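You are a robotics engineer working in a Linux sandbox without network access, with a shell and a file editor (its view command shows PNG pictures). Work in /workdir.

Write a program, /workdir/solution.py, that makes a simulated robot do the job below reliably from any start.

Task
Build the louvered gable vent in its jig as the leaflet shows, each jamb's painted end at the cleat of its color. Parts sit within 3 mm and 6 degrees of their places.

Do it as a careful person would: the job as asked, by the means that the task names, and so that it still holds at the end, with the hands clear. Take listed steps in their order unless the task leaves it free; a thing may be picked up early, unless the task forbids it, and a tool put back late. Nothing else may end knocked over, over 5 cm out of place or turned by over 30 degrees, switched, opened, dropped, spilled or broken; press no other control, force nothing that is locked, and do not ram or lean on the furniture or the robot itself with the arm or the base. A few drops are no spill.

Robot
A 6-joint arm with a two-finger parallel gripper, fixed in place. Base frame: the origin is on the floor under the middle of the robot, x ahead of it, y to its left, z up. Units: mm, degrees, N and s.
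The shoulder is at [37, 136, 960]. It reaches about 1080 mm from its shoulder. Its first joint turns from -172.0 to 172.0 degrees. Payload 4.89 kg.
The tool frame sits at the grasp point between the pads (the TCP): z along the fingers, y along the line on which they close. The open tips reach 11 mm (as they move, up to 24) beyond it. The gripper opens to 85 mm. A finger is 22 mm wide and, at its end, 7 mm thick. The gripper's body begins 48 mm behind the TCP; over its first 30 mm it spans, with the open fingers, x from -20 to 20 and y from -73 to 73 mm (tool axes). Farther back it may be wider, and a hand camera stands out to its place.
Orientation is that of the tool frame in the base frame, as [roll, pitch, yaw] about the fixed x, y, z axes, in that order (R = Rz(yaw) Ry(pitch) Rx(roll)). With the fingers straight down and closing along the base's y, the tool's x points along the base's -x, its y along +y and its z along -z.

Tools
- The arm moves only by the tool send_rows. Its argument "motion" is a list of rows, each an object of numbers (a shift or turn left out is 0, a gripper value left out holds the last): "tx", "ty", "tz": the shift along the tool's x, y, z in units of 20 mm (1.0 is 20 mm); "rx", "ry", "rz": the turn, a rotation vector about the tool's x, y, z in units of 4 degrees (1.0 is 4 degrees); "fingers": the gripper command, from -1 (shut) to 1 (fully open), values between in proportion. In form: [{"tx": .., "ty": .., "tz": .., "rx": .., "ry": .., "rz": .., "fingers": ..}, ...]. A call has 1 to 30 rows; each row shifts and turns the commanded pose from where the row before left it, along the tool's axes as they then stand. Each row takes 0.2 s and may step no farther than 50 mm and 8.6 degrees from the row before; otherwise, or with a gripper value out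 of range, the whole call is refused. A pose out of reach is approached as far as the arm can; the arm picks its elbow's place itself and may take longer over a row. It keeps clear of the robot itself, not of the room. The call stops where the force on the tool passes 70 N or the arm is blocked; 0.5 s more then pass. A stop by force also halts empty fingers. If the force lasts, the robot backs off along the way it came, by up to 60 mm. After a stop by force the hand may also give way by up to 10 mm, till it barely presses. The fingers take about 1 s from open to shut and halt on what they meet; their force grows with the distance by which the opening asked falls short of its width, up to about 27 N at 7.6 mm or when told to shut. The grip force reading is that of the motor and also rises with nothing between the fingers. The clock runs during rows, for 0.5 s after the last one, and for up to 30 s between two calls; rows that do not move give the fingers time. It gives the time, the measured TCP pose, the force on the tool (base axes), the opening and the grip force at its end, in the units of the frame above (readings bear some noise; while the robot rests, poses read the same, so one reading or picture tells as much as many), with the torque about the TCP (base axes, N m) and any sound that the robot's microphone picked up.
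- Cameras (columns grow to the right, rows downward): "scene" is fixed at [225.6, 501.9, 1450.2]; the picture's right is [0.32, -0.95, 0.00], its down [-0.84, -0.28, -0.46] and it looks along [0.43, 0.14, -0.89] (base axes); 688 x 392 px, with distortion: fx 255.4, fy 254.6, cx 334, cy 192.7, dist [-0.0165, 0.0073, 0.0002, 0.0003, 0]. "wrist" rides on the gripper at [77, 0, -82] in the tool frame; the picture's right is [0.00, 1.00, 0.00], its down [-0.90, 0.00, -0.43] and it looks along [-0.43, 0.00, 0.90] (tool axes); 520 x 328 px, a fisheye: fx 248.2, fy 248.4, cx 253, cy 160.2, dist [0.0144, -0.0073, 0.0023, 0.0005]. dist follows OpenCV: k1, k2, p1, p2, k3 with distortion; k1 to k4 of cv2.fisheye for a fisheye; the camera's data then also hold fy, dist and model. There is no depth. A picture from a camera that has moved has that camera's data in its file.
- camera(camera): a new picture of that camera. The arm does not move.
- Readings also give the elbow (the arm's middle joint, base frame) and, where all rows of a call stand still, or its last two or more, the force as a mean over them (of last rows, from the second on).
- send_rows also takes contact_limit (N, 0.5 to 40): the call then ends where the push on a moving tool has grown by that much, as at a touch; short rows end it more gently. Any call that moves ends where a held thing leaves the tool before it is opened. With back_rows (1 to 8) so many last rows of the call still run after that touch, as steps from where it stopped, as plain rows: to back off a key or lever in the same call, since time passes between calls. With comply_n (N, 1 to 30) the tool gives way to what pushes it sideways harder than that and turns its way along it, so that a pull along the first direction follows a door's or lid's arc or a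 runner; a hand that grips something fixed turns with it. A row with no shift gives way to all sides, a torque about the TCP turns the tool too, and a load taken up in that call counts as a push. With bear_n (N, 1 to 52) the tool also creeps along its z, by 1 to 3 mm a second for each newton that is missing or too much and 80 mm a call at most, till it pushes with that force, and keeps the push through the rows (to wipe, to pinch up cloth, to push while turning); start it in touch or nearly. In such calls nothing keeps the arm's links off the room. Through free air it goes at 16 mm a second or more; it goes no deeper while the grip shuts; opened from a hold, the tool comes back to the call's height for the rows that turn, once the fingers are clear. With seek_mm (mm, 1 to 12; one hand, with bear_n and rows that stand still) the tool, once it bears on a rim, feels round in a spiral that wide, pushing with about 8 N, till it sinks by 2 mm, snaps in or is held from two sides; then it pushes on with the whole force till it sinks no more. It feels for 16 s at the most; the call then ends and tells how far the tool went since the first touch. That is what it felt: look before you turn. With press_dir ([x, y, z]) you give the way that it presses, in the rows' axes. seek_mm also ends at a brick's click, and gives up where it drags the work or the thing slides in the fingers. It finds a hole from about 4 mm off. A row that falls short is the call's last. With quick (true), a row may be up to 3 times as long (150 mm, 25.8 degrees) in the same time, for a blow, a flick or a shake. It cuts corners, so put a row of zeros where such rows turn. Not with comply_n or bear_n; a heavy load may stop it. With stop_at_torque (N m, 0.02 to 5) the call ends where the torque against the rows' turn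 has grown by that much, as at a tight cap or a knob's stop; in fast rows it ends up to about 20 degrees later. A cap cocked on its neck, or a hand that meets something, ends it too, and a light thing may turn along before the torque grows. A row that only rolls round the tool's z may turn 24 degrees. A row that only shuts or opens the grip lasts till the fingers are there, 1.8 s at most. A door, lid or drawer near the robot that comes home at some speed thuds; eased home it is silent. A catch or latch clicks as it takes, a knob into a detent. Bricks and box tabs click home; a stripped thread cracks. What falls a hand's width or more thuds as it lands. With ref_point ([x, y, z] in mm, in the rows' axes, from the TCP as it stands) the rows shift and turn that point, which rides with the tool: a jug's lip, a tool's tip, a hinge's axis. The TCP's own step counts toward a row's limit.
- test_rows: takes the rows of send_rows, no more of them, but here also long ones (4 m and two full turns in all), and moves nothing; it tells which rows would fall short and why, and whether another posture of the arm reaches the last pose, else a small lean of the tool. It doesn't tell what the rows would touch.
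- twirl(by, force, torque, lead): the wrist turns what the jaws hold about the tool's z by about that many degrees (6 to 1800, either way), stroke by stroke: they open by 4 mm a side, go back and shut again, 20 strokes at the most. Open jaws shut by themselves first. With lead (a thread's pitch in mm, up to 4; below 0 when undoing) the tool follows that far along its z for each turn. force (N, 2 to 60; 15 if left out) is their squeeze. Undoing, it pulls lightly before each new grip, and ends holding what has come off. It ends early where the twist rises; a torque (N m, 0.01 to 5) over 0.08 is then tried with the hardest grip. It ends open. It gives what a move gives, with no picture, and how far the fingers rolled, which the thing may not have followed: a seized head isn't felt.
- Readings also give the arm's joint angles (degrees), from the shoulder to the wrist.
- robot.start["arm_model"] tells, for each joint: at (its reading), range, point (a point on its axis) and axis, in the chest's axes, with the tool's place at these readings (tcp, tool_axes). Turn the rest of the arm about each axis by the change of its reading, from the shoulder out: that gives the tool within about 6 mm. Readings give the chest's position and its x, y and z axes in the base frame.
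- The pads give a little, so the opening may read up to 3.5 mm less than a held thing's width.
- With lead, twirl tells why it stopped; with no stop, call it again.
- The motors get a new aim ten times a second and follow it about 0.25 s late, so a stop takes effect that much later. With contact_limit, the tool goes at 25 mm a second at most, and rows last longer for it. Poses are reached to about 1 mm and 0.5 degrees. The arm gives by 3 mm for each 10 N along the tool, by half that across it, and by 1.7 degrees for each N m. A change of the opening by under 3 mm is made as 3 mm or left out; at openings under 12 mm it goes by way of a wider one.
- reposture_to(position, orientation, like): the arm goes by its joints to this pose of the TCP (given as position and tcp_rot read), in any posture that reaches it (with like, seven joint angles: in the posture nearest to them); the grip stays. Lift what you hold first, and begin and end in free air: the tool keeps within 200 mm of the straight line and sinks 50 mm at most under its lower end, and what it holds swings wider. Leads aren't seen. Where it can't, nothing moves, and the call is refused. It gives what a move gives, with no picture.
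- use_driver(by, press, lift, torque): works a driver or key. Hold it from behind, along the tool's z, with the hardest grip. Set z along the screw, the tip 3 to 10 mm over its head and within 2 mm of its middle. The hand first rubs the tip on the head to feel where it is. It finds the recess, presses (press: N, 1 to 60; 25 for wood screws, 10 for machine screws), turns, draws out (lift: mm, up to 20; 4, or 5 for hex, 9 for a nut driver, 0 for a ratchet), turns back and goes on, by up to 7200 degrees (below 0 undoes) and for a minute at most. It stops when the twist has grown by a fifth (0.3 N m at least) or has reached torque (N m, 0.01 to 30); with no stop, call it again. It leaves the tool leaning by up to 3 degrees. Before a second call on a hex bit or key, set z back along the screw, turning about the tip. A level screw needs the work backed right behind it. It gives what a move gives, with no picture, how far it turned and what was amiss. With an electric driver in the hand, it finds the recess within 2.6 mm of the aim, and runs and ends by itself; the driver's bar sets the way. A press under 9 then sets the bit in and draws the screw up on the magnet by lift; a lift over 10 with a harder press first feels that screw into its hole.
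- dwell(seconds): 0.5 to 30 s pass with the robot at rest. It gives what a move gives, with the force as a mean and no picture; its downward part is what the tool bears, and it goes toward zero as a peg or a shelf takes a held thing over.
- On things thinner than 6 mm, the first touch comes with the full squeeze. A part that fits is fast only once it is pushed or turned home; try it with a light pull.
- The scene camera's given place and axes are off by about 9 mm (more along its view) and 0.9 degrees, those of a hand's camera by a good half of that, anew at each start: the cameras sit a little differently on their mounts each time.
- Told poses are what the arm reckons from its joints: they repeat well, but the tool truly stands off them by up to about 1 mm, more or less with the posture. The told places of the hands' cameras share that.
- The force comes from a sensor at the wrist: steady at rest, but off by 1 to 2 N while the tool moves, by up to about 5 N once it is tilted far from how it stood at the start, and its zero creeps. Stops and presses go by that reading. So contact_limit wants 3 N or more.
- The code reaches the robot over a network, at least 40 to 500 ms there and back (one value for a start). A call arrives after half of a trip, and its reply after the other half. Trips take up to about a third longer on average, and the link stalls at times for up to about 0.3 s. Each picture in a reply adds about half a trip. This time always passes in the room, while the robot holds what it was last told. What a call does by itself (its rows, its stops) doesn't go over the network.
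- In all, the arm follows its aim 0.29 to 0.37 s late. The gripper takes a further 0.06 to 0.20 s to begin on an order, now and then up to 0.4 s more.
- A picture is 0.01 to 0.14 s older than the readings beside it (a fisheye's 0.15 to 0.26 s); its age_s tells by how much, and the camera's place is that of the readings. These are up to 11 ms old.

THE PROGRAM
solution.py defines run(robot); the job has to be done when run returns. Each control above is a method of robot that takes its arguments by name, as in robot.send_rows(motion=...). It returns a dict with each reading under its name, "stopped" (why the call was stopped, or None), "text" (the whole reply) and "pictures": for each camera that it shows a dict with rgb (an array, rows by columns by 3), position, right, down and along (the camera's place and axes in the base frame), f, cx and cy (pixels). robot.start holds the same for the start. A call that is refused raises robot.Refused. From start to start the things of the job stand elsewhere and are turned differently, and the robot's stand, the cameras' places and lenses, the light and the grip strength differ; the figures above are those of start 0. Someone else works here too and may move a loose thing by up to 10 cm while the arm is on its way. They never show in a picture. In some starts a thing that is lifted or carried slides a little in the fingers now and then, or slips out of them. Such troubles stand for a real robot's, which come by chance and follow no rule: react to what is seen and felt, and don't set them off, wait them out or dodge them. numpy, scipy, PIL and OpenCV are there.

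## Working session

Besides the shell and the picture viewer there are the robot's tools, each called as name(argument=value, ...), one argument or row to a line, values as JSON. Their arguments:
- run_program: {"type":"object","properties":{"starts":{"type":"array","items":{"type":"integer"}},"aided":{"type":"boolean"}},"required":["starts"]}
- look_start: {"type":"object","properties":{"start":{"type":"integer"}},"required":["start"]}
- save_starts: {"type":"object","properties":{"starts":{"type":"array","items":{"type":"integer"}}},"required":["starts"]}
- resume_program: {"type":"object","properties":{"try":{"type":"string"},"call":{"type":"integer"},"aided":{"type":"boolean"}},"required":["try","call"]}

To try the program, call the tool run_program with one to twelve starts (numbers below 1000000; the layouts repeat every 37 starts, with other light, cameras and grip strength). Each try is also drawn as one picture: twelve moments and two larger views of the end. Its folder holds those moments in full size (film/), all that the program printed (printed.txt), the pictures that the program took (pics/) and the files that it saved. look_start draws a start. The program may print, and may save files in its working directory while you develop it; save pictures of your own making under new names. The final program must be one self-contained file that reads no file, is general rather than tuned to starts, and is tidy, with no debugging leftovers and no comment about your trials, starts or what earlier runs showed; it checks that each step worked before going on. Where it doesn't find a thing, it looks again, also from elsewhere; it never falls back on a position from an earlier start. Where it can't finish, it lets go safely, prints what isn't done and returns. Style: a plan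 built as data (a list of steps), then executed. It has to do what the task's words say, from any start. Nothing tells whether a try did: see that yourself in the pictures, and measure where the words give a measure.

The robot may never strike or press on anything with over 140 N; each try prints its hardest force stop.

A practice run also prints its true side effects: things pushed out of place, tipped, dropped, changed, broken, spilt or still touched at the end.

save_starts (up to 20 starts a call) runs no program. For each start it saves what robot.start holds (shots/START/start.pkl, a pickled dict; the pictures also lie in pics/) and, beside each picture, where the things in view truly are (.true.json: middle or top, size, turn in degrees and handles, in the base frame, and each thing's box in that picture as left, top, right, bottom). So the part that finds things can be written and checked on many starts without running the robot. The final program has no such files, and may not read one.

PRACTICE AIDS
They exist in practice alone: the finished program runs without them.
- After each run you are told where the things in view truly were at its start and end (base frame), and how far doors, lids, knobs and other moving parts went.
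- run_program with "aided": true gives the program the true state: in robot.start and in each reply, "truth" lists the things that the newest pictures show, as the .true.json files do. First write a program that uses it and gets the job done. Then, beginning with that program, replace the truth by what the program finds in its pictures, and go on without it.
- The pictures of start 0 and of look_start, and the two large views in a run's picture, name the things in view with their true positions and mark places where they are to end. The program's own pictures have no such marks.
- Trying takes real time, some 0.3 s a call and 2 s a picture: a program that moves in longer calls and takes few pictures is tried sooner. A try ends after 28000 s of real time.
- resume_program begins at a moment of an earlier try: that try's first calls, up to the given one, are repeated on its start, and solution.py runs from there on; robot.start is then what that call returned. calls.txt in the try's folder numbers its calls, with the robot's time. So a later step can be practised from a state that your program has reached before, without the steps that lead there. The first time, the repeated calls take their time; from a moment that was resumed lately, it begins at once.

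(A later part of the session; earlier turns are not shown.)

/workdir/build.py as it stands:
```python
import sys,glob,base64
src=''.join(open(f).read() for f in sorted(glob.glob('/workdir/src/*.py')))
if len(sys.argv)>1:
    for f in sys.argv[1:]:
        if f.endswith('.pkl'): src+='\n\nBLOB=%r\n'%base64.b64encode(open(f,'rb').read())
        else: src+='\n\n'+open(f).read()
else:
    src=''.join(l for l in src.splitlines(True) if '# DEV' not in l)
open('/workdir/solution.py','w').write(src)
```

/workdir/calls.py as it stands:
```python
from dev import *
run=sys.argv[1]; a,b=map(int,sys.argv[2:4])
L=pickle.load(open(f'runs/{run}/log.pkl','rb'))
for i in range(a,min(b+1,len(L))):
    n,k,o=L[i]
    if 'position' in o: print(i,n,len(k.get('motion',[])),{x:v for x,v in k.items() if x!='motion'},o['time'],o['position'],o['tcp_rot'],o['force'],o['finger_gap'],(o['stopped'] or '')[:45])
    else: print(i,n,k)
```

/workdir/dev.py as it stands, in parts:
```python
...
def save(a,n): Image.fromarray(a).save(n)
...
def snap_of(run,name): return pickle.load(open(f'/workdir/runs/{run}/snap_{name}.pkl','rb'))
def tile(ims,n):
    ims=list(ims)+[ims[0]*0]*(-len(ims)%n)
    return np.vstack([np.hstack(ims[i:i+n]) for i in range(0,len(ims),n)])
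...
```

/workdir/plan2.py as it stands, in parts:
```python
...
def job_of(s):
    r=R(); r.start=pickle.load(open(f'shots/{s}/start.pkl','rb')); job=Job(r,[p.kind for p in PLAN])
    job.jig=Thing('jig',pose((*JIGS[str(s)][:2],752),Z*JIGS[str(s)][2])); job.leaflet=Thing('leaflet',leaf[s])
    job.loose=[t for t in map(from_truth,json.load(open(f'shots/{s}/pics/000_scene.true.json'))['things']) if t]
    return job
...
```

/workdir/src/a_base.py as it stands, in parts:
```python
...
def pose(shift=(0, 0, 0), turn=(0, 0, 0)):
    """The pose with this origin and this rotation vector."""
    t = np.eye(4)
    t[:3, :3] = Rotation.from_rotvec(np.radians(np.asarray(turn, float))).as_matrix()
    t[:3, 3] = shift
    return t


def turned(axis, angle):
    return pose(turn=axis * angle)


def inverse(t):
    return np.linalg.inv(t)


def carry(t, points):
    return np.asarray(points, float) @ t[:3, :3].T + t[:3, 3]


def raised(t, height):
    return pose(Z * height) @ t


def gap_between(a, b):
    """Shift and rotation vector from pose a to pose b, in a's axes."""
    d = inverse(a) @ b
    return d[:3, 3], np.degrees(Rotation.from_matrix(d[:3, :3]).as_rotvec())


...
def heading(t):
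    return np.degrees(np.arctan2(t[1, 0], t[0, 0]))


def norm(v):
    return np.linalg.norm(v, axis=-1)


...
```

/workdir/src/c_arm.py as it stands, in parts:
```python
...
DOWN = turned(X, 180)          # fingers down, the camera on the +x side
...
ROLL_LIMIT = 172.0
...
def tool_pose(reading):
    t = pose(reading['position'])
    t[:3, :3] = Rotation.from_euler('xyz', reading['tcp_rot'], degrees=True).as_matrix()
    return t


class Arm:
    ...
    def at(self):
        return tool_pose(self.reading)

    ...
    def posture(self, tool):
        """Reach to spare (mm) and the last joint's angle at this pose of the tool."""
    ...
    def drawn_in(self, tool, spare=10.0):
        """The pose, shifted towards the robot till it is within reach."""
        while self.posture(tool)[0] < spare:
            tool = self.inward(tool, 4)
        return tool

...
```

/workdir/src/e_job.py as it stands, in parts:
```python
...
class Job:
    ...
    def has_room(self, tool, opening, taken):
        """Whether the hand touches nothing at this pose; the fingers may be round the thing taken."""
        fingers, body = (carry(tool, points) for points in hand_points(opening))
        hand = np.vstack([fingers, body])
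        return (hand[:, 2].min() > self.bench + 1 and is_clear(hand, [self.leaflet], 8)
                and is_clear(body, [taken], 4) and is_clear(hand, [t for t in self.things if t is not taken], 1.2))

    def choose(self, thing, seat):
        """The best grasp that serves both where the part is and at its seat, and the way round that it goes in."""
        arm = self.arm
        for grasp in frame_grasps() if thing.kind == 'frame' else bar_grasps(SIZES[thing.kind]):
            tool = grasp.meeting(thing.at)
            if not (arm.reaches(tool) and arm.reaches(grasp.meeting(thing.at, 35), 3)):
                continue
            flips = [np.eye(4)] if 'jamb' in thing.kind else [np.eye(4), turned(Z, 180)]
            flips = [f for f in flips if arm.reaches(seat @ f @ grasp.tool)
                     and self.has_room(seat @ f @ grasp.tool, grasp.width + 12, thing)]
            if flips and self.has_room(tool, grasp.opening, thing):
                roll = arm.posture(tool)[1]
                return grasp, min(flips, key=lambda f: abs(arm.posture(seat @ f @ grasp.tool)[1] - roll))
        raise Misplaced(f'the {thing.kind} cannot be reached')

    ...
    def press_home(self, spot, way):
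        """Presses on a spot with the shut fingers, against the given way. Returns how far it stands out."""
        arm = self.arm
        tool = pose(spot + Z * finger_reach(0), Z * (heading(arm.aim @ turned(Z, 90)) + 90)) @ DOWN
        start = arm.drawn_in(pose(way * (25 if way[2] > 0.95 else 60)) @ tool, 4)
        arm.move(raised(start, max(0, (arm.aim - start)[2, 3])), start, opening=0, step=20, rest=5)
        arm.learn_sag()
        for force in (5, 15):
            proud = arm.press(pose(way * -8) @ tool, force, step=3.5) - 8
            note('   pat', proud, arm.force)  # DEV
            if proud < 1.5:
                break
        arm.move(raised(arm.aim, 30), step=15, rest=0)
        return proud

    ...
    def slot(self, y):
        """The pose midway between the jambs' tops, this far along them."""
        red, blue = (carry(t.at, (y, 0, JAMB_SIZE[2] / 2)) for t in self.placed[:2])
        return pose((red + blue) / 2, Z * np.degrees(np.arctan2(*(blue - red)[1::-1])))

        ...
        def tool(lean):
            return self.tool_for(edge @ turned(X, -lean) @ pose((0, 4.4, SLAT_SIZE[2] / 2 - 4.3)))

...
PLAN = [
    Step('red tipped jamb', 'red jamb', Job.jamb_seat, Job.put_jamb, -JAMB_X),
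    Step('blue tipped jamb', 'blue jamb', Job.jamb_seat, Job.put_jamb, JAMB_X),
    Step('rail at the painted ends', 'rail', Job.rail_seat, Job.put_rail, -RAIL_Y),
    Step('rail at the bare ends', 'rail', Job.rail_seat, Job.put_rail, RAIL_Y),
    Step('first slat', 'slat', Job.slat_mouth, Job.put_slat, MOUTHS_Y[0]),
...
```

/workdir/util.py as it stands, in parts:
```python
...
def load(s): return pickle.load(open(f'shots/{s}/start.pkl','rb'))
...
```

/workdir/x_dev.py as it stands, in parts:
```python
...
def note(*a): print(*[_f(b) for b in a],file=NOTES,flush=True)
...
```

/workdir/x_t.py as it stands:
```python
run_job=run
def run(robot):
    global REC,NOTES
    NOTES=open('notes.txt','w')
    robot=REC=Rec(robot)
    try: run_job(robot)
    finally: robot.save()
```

```bash
cd /workdir && cat > t21.py <<'EOF'
from plan2 import *
job=job_of(33); arm=job.arm; J=job.jig.at
for t in job.loose: note(t.kind,gap_between(J,t.at)[0],heading(inverse(J)@t.at),arm.posture(t.at@DOWN)[0])
note('leaflet',gap_between(J,job.leaflet.at),'hub',carry(inverse(J),arm.hub),arm.span,arm.hand_length)
for st in PLAN[:3]:
    t=min((t for t in job.loose if t.kind==st.kind),key=lambda t:norm(t.at[:3,3]-arm.hub)); job.loose.remove(t); t.at=st.seat(job,st.at); job.placed.append(t)
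rail=[t for t in job.loose if t.kind=='rail'][0]; st=PLAN[3]; seat=st.seat(job,st.at)
way=rail.at[:3,1]*np.sign(rail.at[:3,1]@(arm.hub-rail.at[:3,3]))
for d in range(0,141,20):
    try: g,f=job.choose(rail,seat); note(d,g.cost,np.degrees(np.arcsin(g.tool[0,2])),g.tool[0,3],g.askew)
    except Trouble: note(d,'none')
    for t in job.loose:
        if t.kind!='frame': t.at=pose(way*20)@t.at
for s in (1,13,33):
    job=job_of(s); arm=job.arm
    for st in PLAN:
        t=min((t for t in job.loose if t.kind==st.kind),key=lambda t:norm(t.at[:3,3]-arm.hub)); seat=st.seat(job,st.at)
        if st is PLAN[8] or (st is PLAN[7] and s==33):
            g,f=job.choose(t,seat); spot=carry(seat,Z*25) if st.kind!='slat' else carry(job.slot(st.at),(0,27,45))
            pat=pose(spot+Z*24,Z*(heading(seat@f@g.tool@turned(Z,90))+90))@DOWN
            note(s,st.name,arm.posture(pat),job.has_room(raised(pat,15),0,t),arm.posture(seat@f@g.tool))
        job.loose.remove(t); t.at=seat if st.kind!='slat' else job.slot(st.at)@turned(X,-35)@pose(-Z*33); job.placed.append(t)
# spare reach at the far pats over all layouts
o=[]
for s in range(37):
    job=job_of(s); J=job.jig.at
    o.append([job.arm.posture(J@pose(p)@DOWN)[0] for p in ((0,92,80),(0,99,125),(108,0,95),(-108,0,95))])
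print(np.sort(o,0)[:4])
EOF
python t21.py
```

```text
red jamb (-155.2 2.27 16.0) 86.0 84.4
blue jamb (145.7 66.8 16.0) 100.0 12.2
slat (332.3 -88.6 20.0) -3.00 102.0
slat (335.6 -42.8 20.0) -3.00 58.8
slat (337.5 3.17 20.0) -3.00 15.7
slat (340.8 49.0 20.0) -3.00 -28.1
rail (165.5 -162.1 13.0) -172.0 233.1
rail (346.0 140.8 19.0) -3.00 -115.8
frame (-326.2 -38.1 -4.50) 97.0 81.2
leaflet ((0.00 252.0 -12.0) (0.00 0.00 -2.00)) hub (-27.9 -829.6 207.9) 817.0 242.1
0 none
20 none
40 none
60 none
80 none
100 none
120 none
140 none
1 face frame (242.5 176.4) True (256.0 167.0)
13 face frame (265.6 172.7) True (273.1 163.2)
33 fourth slat (-17.2 -100.0) True (10.9 -89.5)
33 face frame (83.0 -11.2) True (85.3 -3.74)
[[ -3.24 -17.64  75.73  82.9 ]
 [ 22.04   7.43 107.21  98.68]
 [ 23.99   9.34 109.82 105.31]
 [ 38.92  24.13 128.82 112.77]]
```

```bash
cd /workdir && cat > ed.py <<'EOF'
def edit(p,pairs):
    s=open('/workdir/src/'+p).read()
    for a,b in pairs:
        assert s.count(a)==1,(s.count(a),a); s=s.replace(a,b)
    open('/workdir/src/'+p,'w').write(s)
EOF
python - <<'EOF'
from ed import edit
edit('e_job.py',[
('''        start = arm.drawn_in(pose(way''','''        roll = arm.posture(tool)[1]
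        tool = tool @ turned(Z, np.clip(roll, 8 - ROLL_LIMIT, ROLL_LIMIT - 8) - roll)
        start = arm.drawn_in(pose(way'''),
])
EOF
python build.py x_dev.py x_t.py
```

```text
(no output)
```

run_program(
  starts=[132,112,124,115,117,120,129,131,136,111],
  aided=true,
)

```text
start 132: the program ran to its end; ended at 606 s after 300 calls; force stops 0; side effects: none; picture: runs/024_start132/film.png
truly, at the start (base frame, mm): red tipped jamb middle [332.0, 658.0, 773.0], turned -41.0 degrees; blue tipped jamb middle [600.0, 494.0, 773.0], turned -43.0 degrees; louver slat middle [669.0, 300.0, 772.0], turned -47.0 degrees; louver slat middle [703.0, 332.0, 772.0], turned -47.0 degrees; louver slat middle [736.0, 363.0, 772.0], turned -47.0 degrees; louver slat middle [770.0, 394.0, 772.0], turned -47.0 degrees; thick frame rail middle [804.0, 425.0, 771.0], turned -47.0 degrees; thick frame rail middle [849.0, 573.0, 765.0], turned -50.0 degrees; face frame middle [265.0, 834.0, 747.0], turned -37.0 degrees; slat stand middle [753.0, 379.0, 751.0], turned -47.0 degrees
truly, at the end (base frame, mm): red tipped jamb middle [415.0, 665.0, 785.0], turned -40.0 degrees; blue tipped jamb middle [570.0, 534.0, 785.0], turned -40.0 degrees; louver slat middle [456.0, 559.0, 781.0], turned -40.0 degrees; louver slat middle [480.0, 586.0, 781.0], turned -40.0 degrees; louver slat middle [504.0, 613.0, 781.0], turned -40.0 degrees; louver slat middle [527.0, 641.0, 781.0], turned -40.0 degrees; thick frame rail middle [433.0, 530.0, 783.0], turned -40.0 degrees; thick frame rail middle [552.0, 670.0, 783.0], turned -40.0 degrees; face frame middle [493.0, 600.0, 815.0], turned -40.0 degrees; slat stand middle [753.0, 379.0, 751.0], turned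 -47.0 degrees
The vent is built.

start 112: the program ran to its end; ended at 673 s after 306 calls; force stops 0; side effects: none; picture: runs/024_start112/film.png
truly, at the start (base frame, mm): red tipped jamb middle [294.0, 627.0, 773.0], turned -57.0 degrees; blue tipped jamb middle [591.0, 453.0, 773.0], turned -52.0 degrees; louver slat middle [606.0, 217.0, 772.0], turned -36.0 degrees; louver slat middle [633.0, 255.0, 772.0], turned -36.0 degrees; louver slat middle [660.0, 292.0, 772.0], turned -36.0 degrees; louver slat middle [687.0, 329.0, 772.0], turned -36.0 degrees; thick frame rail middle [714.0, 367.0, 771.0], turned -36.0 degrees; thick frame rail middle [840.0, 457.0, 765.0], turned 141.0 degrees; face frame middle [181.0, 768.0, 747.0], turned 53.0 degrees
truly, at the end (base frame, mm): red tipped jamb middle [372.0, 615.0, 785.0], turned -43.0 degrees; blue tipped jamb middle [521.0, 477.0, 785.0], turned -43.0 degrees; louver slat middle [410.0, 506.0, 781.0], turned -43.0 degrees; louver slat middle [434.0, 532.0, 781.0], turned -43.0 degrees; louver slat middle [459.0, 558.0, 781.0], turned -43.0 degrees; louver slat middle [483.0, 585.0, 781.0], turned -43.0 degrees; thick frame rail middle [385.0, 478.0, 783.0], turned -43.0 degrees; thick frame rail middle [510.0, 613.0, 783.0], turned 137.0 degrees; face frame middle [447.0, 546.0, 815.0], turned -43.0 degrees; slat stand middle [674.0, 311.0, 751.0], turned -36.0 degrees
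The vent is built.

start 124: the program ran to its end; ended at 706 s after 303 calls; force stops 0; side effects: none; picture: runs/024_start124/film.png
truly, at the start (base frame, mm): red tipped jamb middle [326.0, 668.0, 773.0], turned -42.0 degrees; blue tipped jamb middle [519.0, 382.0, 773.0], turned 151.0 degrees; louver slat middle [574.0, 212.0, 772.0], turned -48.0 degrees; louver slat middle [609.0, 243.0, 772.0], turned -48.0 degrees; louver slat middle [643.0, 274.0, 772.0], turned -48.0 degrees; louver slat middle [677.0, 304.0, 772.0], turned -48.0 degrees; thick frame rail middle [711.0, 335.0, 771.0], turned -48.0 degrees; thick frame rail middle [745.0, 366.0, 771.0], turned -48.0 degrees; face frame middle [193.0, 761.0, 747.0], turned 58.0 degrees
truly, at the end (base frame, mm): red tipped jamb middle [355.0, 593.0, 785.0], turned -40.0 degrees; blue tipped jamb middle [510.0, 462.0, 785.0], turned -40.0 degrees; louver slat middle [397.0, 486.0, 781.0], turned -40.0 degrees; louver slat middle [420.0, 514.0, 781.0], turned -40.0 degrees; louver slat middle [443.0, 541.0, 781.0], turned -40.0 degrees; louver slat middle [467.0, 569.0, 781.0], turned -40.0 degrees; thick frame rail middle [373.0, 457.0, 783.0], turned -40.0 degrees; thick frame rail middle [492.0, 597.0, 783.0], turned -40.0 degrees; face frame middle [433.0, 528.0, 815.0], turned -40.0 degrees; slat stand middle [660.0, 289.0, 751.0], turned -48.0 degrees
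The vent is built.

start 115: the program ran to its end; ended at 739 s after 346 calls; force stops 0; side effects: none; picture: runs/024_start115/film.png
truly, at the start (base frame, mm): red tipped jamb middle [357.0, 672.0, 773.0], turned 148.0 degrees; blue tipped jamb middle [551.0, 413.0, 773.0], turned -40.0 degrees; louver slat middle [668.0, 224.0, 772.0], turned -27.0 degrees; louver slat middle [689.0, 265.0, 772.0], turned -27.0 degrees; louver slat middle [710.0, 306.0, 772.0], turned -27.0 degrees; louver slat middle [731.0, 347.0, 772.0], turned -27.0 degrees; thick frame rail middle [752.0, 388.0, 771.0], turned -27.0 degrees; thick frame rail middle [872.0, 516.0, 765.0], turned 160.0 degrees; face frame middle [215.0, 783.0, 747.0], turned -40.0 degrees
truly, at the end (base frame, mm): red tipped jamb middle [391.0, 612.0, 785.0], turned -39.0 degrees; blue tipped jamb middle [548.0, 484.0, 785.0], turned -39.0 degrees; louver slat middle [436.0, 505.0, 781.0], turned -39.0 degrees; louver slat middle [459.0, 533.0, 781.0], turned -39.0 degrees; louver slat middle [481.0, 561.0, 781.0], turned -39.0 degrees; louver slat middle [504.0, 589.0, 781.0], turned -39.0 degrees; thick frame rail middle [412.0, 477.0, 783.0], turned -39.0 degrees; thick frame rail middle [528.0, 619.0, 783.0], turned 141.0 degrees; face frame middle [469.0, 548.0, 815.0], turned -39.0 degrees; slat stand middle [720.0, 326.0, 751.0], turned -27.0 degrees
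face frame: the fingers met something on their way to the frame
The vent is built.

start 117: the program ran to its end; ended at 1484 s after 568 calls; force stops 0; side effects: none; picture: runs/024_start117/film.png
truly, at the start (base frame, mm): red tipped jamb middle [378.0, 533.0, 773.0], turned 138.0 degrees; blue tipped jamb middle [684.0, 398.0, 773.0], turned -50.0 degrees; louver slat middle [691.0, 191.0, 772.0], turned -48.0 degrees; louver slat middle [726.0, 222.0, 772.0], turned -48.0 degrees; louver slat middle [760.0, 253.0, 772.0], turned -48.0 degrees; louver slat middle [794.0, 283.0, 772.0], turned -48.0 degrees; thick frame rail middle [908.0, 482.0, 765.0], turned 164.0 degrees; thick frame rail middle [862.0, 345.0, 771.0], turned -48.0 degrees; face frame middle [293.0, 721.0, 747.0], turned -48.0 degrees; slat stand middle [777.0, 268.0, 751.0], turned -48.0 degrees
truly, at the end (base frame, mm): red tipped jamb middle [466.0, 565.0, 785.0], turned -43.0 degrees; blue tipped jamb middle [613.0, 427.0, 785.0], turned -43.0 degrees; louver slat middle [691.0, 191.0, 772.0], turned -48.0 degrees; louver slat middle [725.0, 222.0, 772.0], turned -48.0 degrees; louver slat middle [760.0, 253.0, 772.0], turned -48.0 degrees; louver slat middle [794.0, 284.0, 772.0], turned -48.0 degrees; thick frame rail middle [477.0, 430.0, 783.0], turned 137.0 degrees; thick frame rail middle [757.0, 368.0, 767.0], turned -47.0 degrees; face frame middle [293.0, 721.0, 747.0], turned -48.0 degrees; slat stand middle [777.0, 268.0, 751.0], turned -48.0 degrees
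red tipped jamb: the red jamb was not gripped at the right place
red tipped jamb: the arm stopped in row 4: the held thing left the tool; the commanded pose is now the measured one
red tipped jamb: the red jamb does not go down
red tipped jamb: the red jamb does not go down
rail at the painted ends: the arm stopped in row 10: the held thing left the tool; the commanded pose is now the measured one
rail at the painted ends: the rail is no longer where it was
rail at the painted ends: the rail cannot be reached
rail at the bare ends: no rail was found
rail at the bare ends: the rail cannot be reached
rail at the bare ends: no rail was found
rail at the bare ends: no rail was found
rail at the bare ends: no rail was found
rail at the bare ends: no rail was found
rail at the bare ends: no rail was found
rail at the bare ends: no rail was found
rail at the bare ends: no rail was found
Stopped: given up after 9 attempts.
Not done: rail at the bare ends, first slat, second slat, third slat, fourth slat, face frame.

start 120: the program ran to its end; ended at 950 s after 410 calls; force stops 0; side effects: none; picture: runs/024_start120/film.png
truly, at the start (base frame, mm): red tipped jamb middle [430.0, 487.0, 773.0], turned 124.0 degrees; blue tipped jamb middle [711.0, 311.0, 773.0], turned 123.0 degrees; louver slat middle [731.0, 88.0, 772.0], turned -55.0 degrees; louver slat middle [769.0, 114.0, 772.0], turned -55.0 degrees; louver slat middle [807.0, 141.0, 772.0], turned -55.0 degrees; louver slat middle [844.0, 167.0, 772.0], turned -55.0 degrees; thick frame rail middle [882.0, 194.0, 771.0], turned -55.0 degrees; thick frame rail middle [919.0, 220.0, 771.0], turned -55.0 degrees; face frame middle [359.0, 666.0, 747.0], turned -49.0 degrees
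truly, at the end (base frame, mm): red tipped jamb middle [520.0, 489.0, 785.0], turned -50.0 degrees; blue tipped jamb middle [651.0, 334.0, 785.0], turned -50.0 degrees; louver slat middle [543.0, 377.0, 781.0], turned -50.0 degrees; louver slat middle [570.0, 401.0, 781.0], turned -50.0 degrees; louver slat middle [598.0, 424.0, 781.0], turned -50.0 degrees; louver slat middle [626.0, 447.0, 781.0], turned -50.0 degrees; thick frame rail middle [655.0, 472.0, 783.0], turned -50.0 degrees; face frame middle [586.0, 412.0, 815.0], turned -50.0 degrees; slat stand middle [826.0, 154.0, 751.0], turned -55.0 degrees
red tipped jamb: the red jamb does not go down
red tipped jamb: the red jamb does not go down
red tipped jamb: the red jamb does not go down
red tipped jamb: the red jamb does not go down
The vent is built.

start 129: the program ran to its end; ended at 710 s after 368 calls; force stops 0; side effects: none; picture: runs/024_start129/film.png
truly, at the start (base frame, mm): red tipped jamb middle [521.0, 653.0, 773.0], turned 134.0 degrees; blue tipped jamb middle [720.0, 654.0, 773.0], turned -113.0 degrees; louver slat middle [726.0, 190.0, 772.0], turned -33.0 degrees; louver slat middle [751.0, 229.0, 772.0], turned -33.0 degrees; louver slat middle [776.0, 268.0, 772.0], turned -33.0 degrees; louver slat middle [801.0, 306.0, 772.0], turned -33.0 degrees; thick frame rail middle [826.0, 345.0, 771.0], turned -33.0 degrees; thick frame rail middle [851.0, 383.0, 771.0], turned -33.0 degrees; face frame middle [409.0, 790.0, 747.0], turned 132.0 degrees
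truly, at the end (base frame, mm): red tipped jamb middle [516.0, 594.0, 785.0], turned -46.0 degrees; blue tipped jamb middle [658.0, 449.0, 785.0], turned -46.0 degrees; louver slat middle [548.0, 482.0, 781.0], turned -46.0 degrees; louver slat middle [574.0, 508.0, 781.0], turned -46.0 degrees; louver slat middle [600.0, 533.0, 781.0], turned -46.0 degrees; louver slat middle [625.0, 559.0, 781.0], turned -46.0 degrees; thick frame rail middle [522.0, 457.0, 783.0], turned -46.0 degrees; thick frame rail middle [653.0, 585.0, 783.0], turned -46.0 degrees; face frame middle [587.0, 521.0, 815.0], turned 134.0 degrees; slat stand middle [789.0, 287.0, 751.0], turned -33.0 degrees
red tipped jamb: the red jamb does not go down
red tipped jamb: the red jamb does not go down
The vent is built.

start 131: the program ran to its end; ended at 631 s after 297 calls; force stops 0; side effects: none; picture: runs/024_start131/film.png
truly, at the start (base frame, mm): red tipped jamb middle [378.0, 784.0, 773.0], turned -35.0 degrees; blue tipped jamb middle [527.0, 496.0, 773.0], turned 138.0 degrees; louver slat middle [624.0, 353.0, 772.0], turned -62.0 degrees; louver slat middle [665.0, 374.0, 772.0], turned -62.0 degrees; louver slat middle [705.0, 396.0, 772.0], turned -62.0 degrees; louver slat middle [746.0, 417.0, 772.0], turned -62.0 degrees; thick frame rail middle [605.0, 778.0, 765.0], turned -32.0 degrees; thick frame rail middle [838.0, 593.0, 765.0], turned 150.0 degrees; face frame middle [203.0, 869.0, 747.0], turned -42.0 degrees
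truly, at the end (base frame, mm): red tipped jamb middle [382.0, 716.0, 785.0], turned -40.0 degrees; blue tipped jamb middle [538.0, 586.0, 785.0], turned -40.0 degrees; louver slat middle [425.0, 610.0, 781.0], turned -40.0 degrees; louver slat middle [449.0, 637.0, 781.0], turned -40.0 degrees; louver slat middle [471.0, 665.0, 781.0], turned -40.0 degrees; louver slat middle [494.0, 693.0, 781.0], turned -40.0 degrees; thick frame rail middle [402.0, 580.0, 783.0], turned -40.0 degrees; thick frame rail middle [520.0, 722.0, 783.0], turned 140.0 degrees; face frame middle [461.0, 651.0, 815.0], turned 141.0 degrees; slat stand middle [726.0, 406.0, 751.0], turned -62.0 degrees
The vent is built.

start 136: the program ran to its end; ended at 654 s after 332 calls; force stops 0; side effects: none; picture: runs/024_start136/film.png
truly, at the start (base frame, mm): red tipped jamb middle [489.0, 622.0, 773.0], turned -58.0 degrees; blue tipped jamb middle [877.0, 465.0, 773.0], turned 49.0 degrees; louver slat middle [679.0, 242.0, 772.0], turned -49.0 degrees; louver slat middle [714.0, 272.0, 772.0], turned -49.0 degrees; louver slat middle [749.0, 302.0, 772.0], turned -49.0 degrees; louver slat middle [784.0, 332.0, 772.0], turned -49.0 degrees; thick frame rail middle [819.0, 362.0, 771.0], turned -49.0 degrees; thick frame rail middle [854.0, 392.0, 771.0], turned -49.0 degrees; face frame middle [372.0, 766.0, 747.0], turned -51.0 degrees; red test cap middle [935.0, -71.0, 752.0], turned -141.0 degrees
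truly, at the end (base frame, mm): red tipped jamb middle [555.0, 595.0, 785.0], turned -51.0 degrees; blue tipped jamb middle [685.0, 439.0, 785.0], turned -51.0 degrees; louver slat middle [578.0, 482.0, 781.0], turned -50.0 degrees; louver slat middle [606.0, 505.0, 781.0], turned -50.0 degrees; louver slat middle [634.0, 528.0, 781.0], turned -50.0 degrees; louver slat middle [661.0, 551.0, 781.0], turned -50.0 degrees; thick frame rail middle [549.0, 459.0, 783.0], turned -51.0 degrees; thick frame rail middle [691.0, 576.0, 783.0], turned -51.0 degrees; face frame middle [620.0, 517.0, 815.0], turned -51.0 degrees; slat stand middle [766.0, 317.0, 751.0], turned -49.0 degrees
third slat: the slat slid too far in the fingers
The vent is built.

start 111: the program ran to its end; ended at 679 s after 296 calls; force stops 0; side effects: none; picture: runs/024_start111/film.png
truly, at the start (base frame, mm): red tipped jamb middle [371.0, 703.0, 773.0], turned -40.0 degrees; blue tipped jamb middle [603.0, 451.0, 773.0], turned 136.0 degrees; louver slat middle [677.0, 279.0, 772.0], turned -49.0 degrees; louver slat middle [711.0, 309.0, 772.0], turned -49.0 degrees; louver slat middle [746.0, 340.0, 772.0], turned -49.0 degrees; louver slat middle [780.0, 370.0, 772.0], turned -49.0 degrees; thick frame rail middle [815.0, 401.0, 771.0], turned -49.0 degrees; thick frame rail middle [866.0, 543.0, 765.0], turned -35.0 degrees; face frame middle [234.0, 776.0, 747.0], turned -131.0 degrees; slat stand middle [763.0, 355.0, 751.0], turned -49.0 degrees; red test cap middle [932.0, 56.0, 752.0], turned -131.0 degrees
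truly, at the end (base frame, mm): red tipped jamb middle [443.0, 646.0, 785.0], turned -41.0 degrees; blue tipped jamb middle [597.0, 515.0, 785.0], turned -40.0 degrees; louver slat middle [485.0, 539.0, 781.0], turned -41.0 degrees; louver slat middle [508.0, 567.0, 781.0], turned -41.0 degrees; louver slat middle [532.0, 593.0, 781.0], turned -41.0 degrees; louver slat middle [554.0, 621.0, 781.0], turned -41.0 degrees; thick frame rail middle [460.0, 511.0, 783.0], turned -41.0 degrees; thick frame rail middle [580.0, 650.0, 783.0], turned -41.0 degrees; face frame middle [520.0, 581.0, 815.0], turned 140.0 degrees; slat stand middle [763.0, 355.0, 751.0], turned -49.0 degrees
The vent is built.
```

```bash
cd /workdir && sed -n '1,/^ placed/p' runs/024_start120/notes.txt | cut -c1-150 | grep -v "end\|lifted" | head -40; echo; sed -n '1,/^ placed/p' runs/024_start129/notes.txt | cut -c1-150| grep -v "end\|lifted" | head -24;  grep -h "TROUBLE.*left the" runs/024_start117/notes.txt | sed 's/.*#//'
```

```text
bearings 1.53 9 ((1.69 0.72 0.33) (0.28 -0.51 -0.10)) (585.3 412.8 752.2)
pick red jamb 28.2 (0.00 0.00 -5.00) 0.85 #27
    touch 9.93 (0.00 -0.30 0.10)
 settle -0.17 (-0.10 0.10 0.90)
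 check (0.63 35.5) ((0.18 0.42 0.05) (-0.03 0.02 -0.09)) jig (-0.26 0.47 0.45) TRUE (-0.21 -0.43 -0.26) tilt 0 #38
   bring 1 0.40
    touch 9.88 (-0.40 -0.20 -0.80)
    touch 6.58 (-0.40 -0.70 0.50)
   lower 3.71 (-0.50 -0.60 0.30)
   lower 3.61 (-1.70 -1.10 2.40)
TROUBLE the red jamb does not go down #47 18.1
    touch 13.4 (-0.20 -0.20 -0.60)
 settle 2.93 (-0.60 -0.20 0.20)
 check (0.72 32.4) ((-0.07 -0.02 0.05) (-0.02 0.01 -0.05)) jig (0.21 -0.07 -0.07) TRUE (0.35 -0.57 -0.70) tilt 0 #57
   bring 2 0.60
    touch 10.3 (-0.40 -0.30 -0.30)
    touch 6.81 (-0.80 -0.20 1.40)
   lower 4.14 (-0.80 -0.80 1.80)
   lower 4.04 (-0.10 -0.60 -0.30)
TROUBLE the red jamb does not go down #68 18.1
    touch 13.6 (-0.80 -0.10 0.30)
 settle 3.38 (-0.30 -0.10 1.00)
 check (0.67 31.6) ((-0.84 -0.06 0.04) (-0.01 0.01 -0.04)) jig (-0.09 0.12 0.35) TRUE (-0.09 -0.91 -0.60) tilt 0 #78
   bring 1 0.69
    touch 7.82 (-0.40 0.30 -0.20)
    touch 6.72 (-1.10 -0.60 0.40)
   lower 3.85 (-1.10 -0.40 1.40)
   lower 3.75 (-0.70 -0.50 -0.20)
TROUBLE the red jamb does not go down #87 18.1
    touch 2.32 (-0.30 -0.20 -0.40)
survey (frame blue jamb red jamb slat slat rail rail slat slat)
pick red jamb 13.2 (0.00 0.00 0.00) 0.86 #123
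    touch 10.8 (-0.40 -0.50 1.00)
 settle 0.17 (-0.80 -0.40 0.50)
 check (0.66 31.6) ((1.03 0.27 0.03) (-0.04 0.01 -0.06)) jig (0.14 0.10 -0.05) TRUE (0.00 -0.78 -0.91) tilt 0 #134
   bring 0 0.58
    touch 11.7 (-0.40 -0.40 -0.70)
    touch 8.80 (-0.40 -0.20 -0.70)
    touch 6.90 (-0.50 -0.50 0.00)
   lower 4.03 (-0.30 -0.80 -0.10)

bearings 1.37 9 ((-0.26 -2.72 -2.18) (0.32 -0.25 0.29)) (587.4 521.6 752.4)
pick red jamb 40.2 (0.00 0.00 -9.00) 0.84 #27
    touch 10.2 (-0.60 0.00 1.30)
 settle 0.24 (-0.20 -0.20 1.40)
 check (0.63 37.2) ((-1.25 0.30 0.04) (-0.05 0.01 0.03)) jig (-0.05 0.59 0.61) TRUE (-0.60 0.38 -0.46) tilt 0 #38
   bring 5 0.97
    touch 10.7 (-0.50 0.00 -0.20)
    touch 6.41 (-1.00 -0.10 0.90)
   lower 3.54 (-1.60 -0.80 2.50)
   lower 3.34 (-0.60 -0.10 0.30)
TROUBLE the red jamb does not go down #55 17.9
    touch 12.9 (-0.40 -0.80 0.30)
 settle 2.67 (-0.40 -0.20 0.80)
 check (0.69 40.3) ((0.73 0.01 0.03) (-0.00 0.01 -0.13)) jig (-0.10 -0.18 -0.03) TRUE (0.30 0.29 -1.03) tilt 0 #65
   bring 1 0.55
    touch 10.2 (-0.30 -0.30 -0.30)
    touch 7.10 (-1.10 -0.20 -0.30)
   lower 4.33 (-2.30 -1.20 2.40)
   lower 4.23 (-0.90 0.00 -0.10)
TROUBLE the red jamb does not go down #74 17.9
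    touch 14.1 (-0.80 -0.60 -0.20)
 settle 3.78 (-0.60 -0.30 0.60)
 check (0.78 40.6) ((0.01 -0.03 0.06) (-0.02 0.02 0.04)) jig (0.26 0.05 0.17) TRUE (-0.18 0.37 -1.04) tilt 0 #84
   bring 3 0.63
71 0.00
222 0.00
```

```bash
cd /workdir && python - <<'EOF'
from dev import *
run='024_start120'
L=pickle.load(open(f'runs/{run}/log.pkl','rb')); J=snap_of(run,25)['jig'][2]
for i in range(38,50):
    n,k,o=L[i]
    if 'position' in o: t=inverse(J)@tool_pose(o); note(i,len(k['motion']),k.get('contact_limit'),t[:3,3],t[:3,0],J[:3,:3].T@o['force'],J[:3,:3].T@o['ft_torque'],bool(o['stopped']))
    elif 'truth' in o:
        tr=o['truth']; tr=tr['things'] if isinstance(tr,dict) else tr; note(i,[(carry(inverse(J),q['centre']),q['yaw']-heading(J),q.get('tilt'),q['foot_top_z']) for q in tr if q['name'].startswith('red tip')])
a=L[48][2]['pictures']['wrist']['rgb']; save(cv2.resize(a,None,fx=2,fy=2,interpolation=cv2.INTER_CUBIC),'v/a.png')
EOF
```

```text
38 (((-50.0 -0.02 38.8) -0.15 0 (758.0 824.0)))
39 4 None (-50.3 -32.8 80.3) (0.00 -1.00 -0.00) (-0.12 -0.29 -1.20) (0.01 -0.02 -0.01) False
40 12 6 (-100.7 -32.0 87.0) (0.01 -1.00 -0.00) (0.22 -0.05 -0.50) (-0.00 0.03 0.01) False
41 5 None (-100.6 -31.8 76.2) (0.01 -1.00 -0.00) (-0.12 -0.29 -0.30) (0.03 -0.03 0.02) False
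42 1 None (-100.7 -31.7 81.6) (0.02 -1.00 -0.00) (0.18 -0.41 -1.20) (0.04 0.00 0.00) False
43 3 None (-100.5 -32.5 76.7) (0.00 -1.00 -0.00) (-0.26 -0.31 0.10) (0.03 -0.05 0.02) False
44 8 8 (-100.7 -32.4 63.8) (0.00 -1.00 -0.01) (-0.10 -0.44 -0.80) (0.03 -0.03 0.01) True
45 4 8 (-100.8 -33.2 60.5) (-0.00 -1.00 -0.01) (0.28 -0.76 0.50) (0.03 0.02 0.01) True
46 3 8 (-100.9 -33.6 60.3) (-0.00 -1.00 -0.01) (0.14 -0.77 0.30) (-0.04 0.02 0.01) True
47 4 16 (-100.8 -33.8 60.2) (-0.00 -1.00 -0.01) (-0.26 -2.01 2.40) (-0.19 -0.01 0.01) True
48 (((-100.4 -0.74 38.8) -0.15 3 (752.0 831.0)))
49 (((-100.4 -0.74 38.8) -0.15 3 (752.0 831.0)))
```

View /workdir/v/a.png

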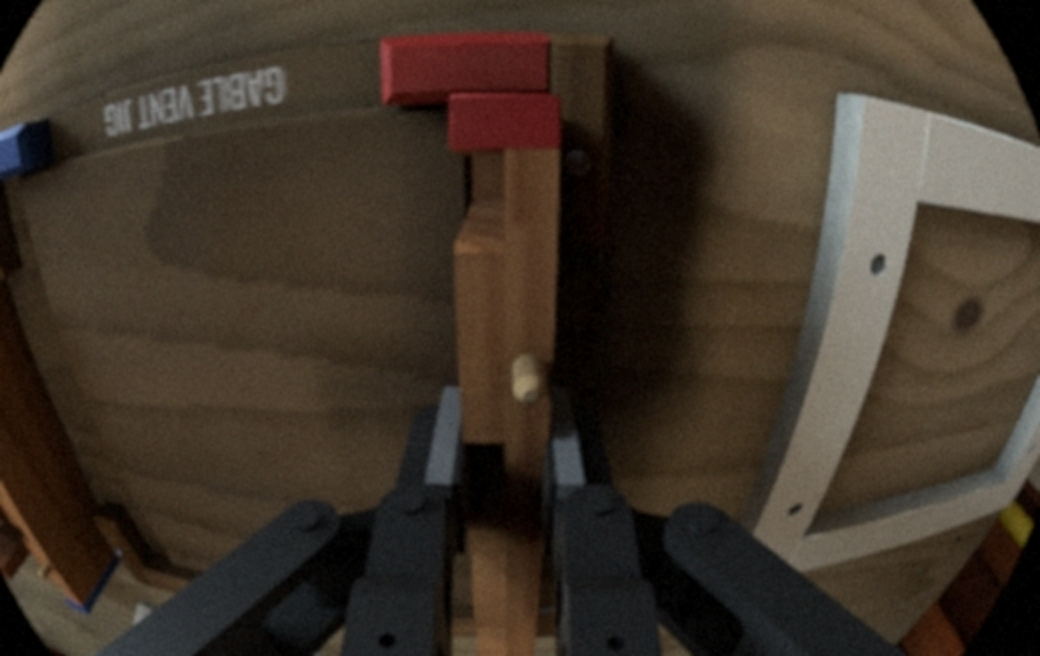

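```bash
cd /workdir && python calls.py 024_start117 217 222; python calls.py 024_start117 68 71; python - <<'EOF'
from dev import *
run='024_start117'
L=pickle.load(open(f'runs/{run}/log.pkl','rb'))
for i in (221,223,224,70,72,73):
    tr=L[i][2]['truth']; tr=tr['things'] if isinstance(tr,dict) else tr; print(i,[(q['centre'],q['yaw'],q.get('tilt'),q['foot_top_z']) for q in tr if ('rail' if i>100 else 'red tip') in q['name']])
print([round(norm(np.array([r['tx'],r['ty'],r['tz']]))*20) for r in L[222][1]['motion']])
ims=[L[i][2]['pictures']['wrist']['rgb'] for i in (223,)]+[o['pictures']['wrist']['rgb'] for n,k,o in L[230:250] if n=='camera'][:3]
save(tile(ims,2),'v/a.png')
EOF
```

```text
217 send_rows 8 {'contact_limit': 6} 529.4 [846.3, 362.5, 797.2] [-179.5, 0.0, 132.6] [1.1, 0.2, 0.4] 28.9 
218 send_rows 2 {} 531.0 [846.3, 362.4, 797.3] [-179.5, 0.0, 132.6] [1.1, 0.3, 0.5] 15.2 
219 camera {'camera': 'wrist'}
220 send_rows 7 {} 533.2 [846.4, 362.8, 826.4] [-179.5, 0.0, 132.6] [0.0, 0.4, -0.2] 14.8 
221 camera {'camera': 'wrist'}
222 send_rows 20 {} 535.9 [693.4, 424.6, 918.2] [-179.9, 0.3, 134.0] [1.1, -0.2, -0.3] 0.0 stopped in row 10: the held thing left the to
68 camera {'camera': 'wrist'}
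69 send_rows 7 {} 227.8 [397.1, 559.0, 826.0] [-176.0, 0.0, 54.3] [0.9, 0.2, -0.8] 18.1 
70 camera {'camera': 'wrist'}
71 send_rows 30 {} 229.3 [397.0, 558.8, 922.0] [-176.1, -0.1, 54.3] [0.7, 1.1, 0.8] 0.0 stopped in row 4: the held thing left the too
221 [([908.0, 482.0, 765.0], 164.0, 0, [740.0, 790.0]), ([863.0, 345.0, 800.0], -48.0, 0, [775.0, 825.0])]
223 [([908.0, 482.0, 765.0], 164.0, 0, [740.0, 790.0]), ([757.0, 368.0, 767.0], -47.0, 90, [740.0, 793.0])]
224 [([908.0, 482.0, 765.0], 164.0, 0, [740.0, 790.0]), ([757.0, 368.0, 767.0], -47.0, 90, [740.0, 793.0])]
70 [([377.0, 534.0, 803.0], 144.0, 4, [770.0, 837.0])]
72 [([384.0, 549.0, 773.0], 141.0, 0, [740.0, 806.0])]
73 [([384.0, 549.0, 773.0], 141.0, 0, [740.0, 806.0])]
[23, 23, 23, 23, 28, 28, 28, 28, 28, 28, 28, 28, 28, 28, 28, 28, 28, 19, 0, 0]Traceback (most recent call last):
  File "<stdin>", line 7, in <module>
KeyError: 'wrist'
```

View /workdir/v/a.png

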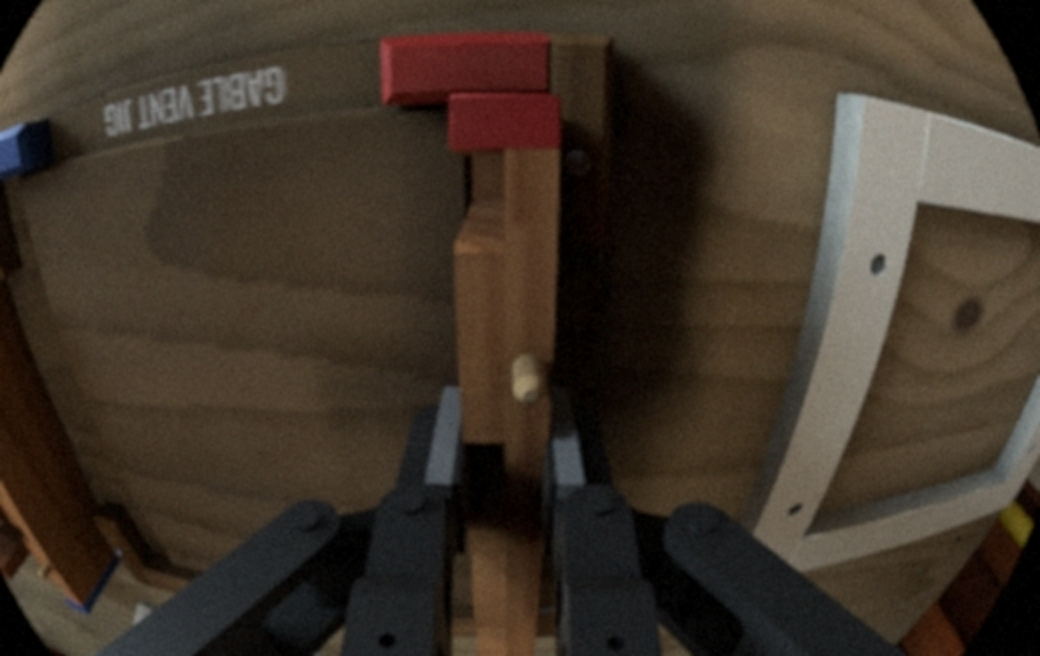

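```bash
cd /workdir && python - <<'EOF'
from dev import *
L=pickle.load(open(f'runs/024_start117/log.pkl','rb'))
w=[o['pictures']['wrist']['rgb'] for n,k,o in L[223:262] if n=='camera' and 'wrist' in o['pictures']]
save(tile([w[0],w[4]],2),'v/a.png')
EOF
```

```text
(no output)
```

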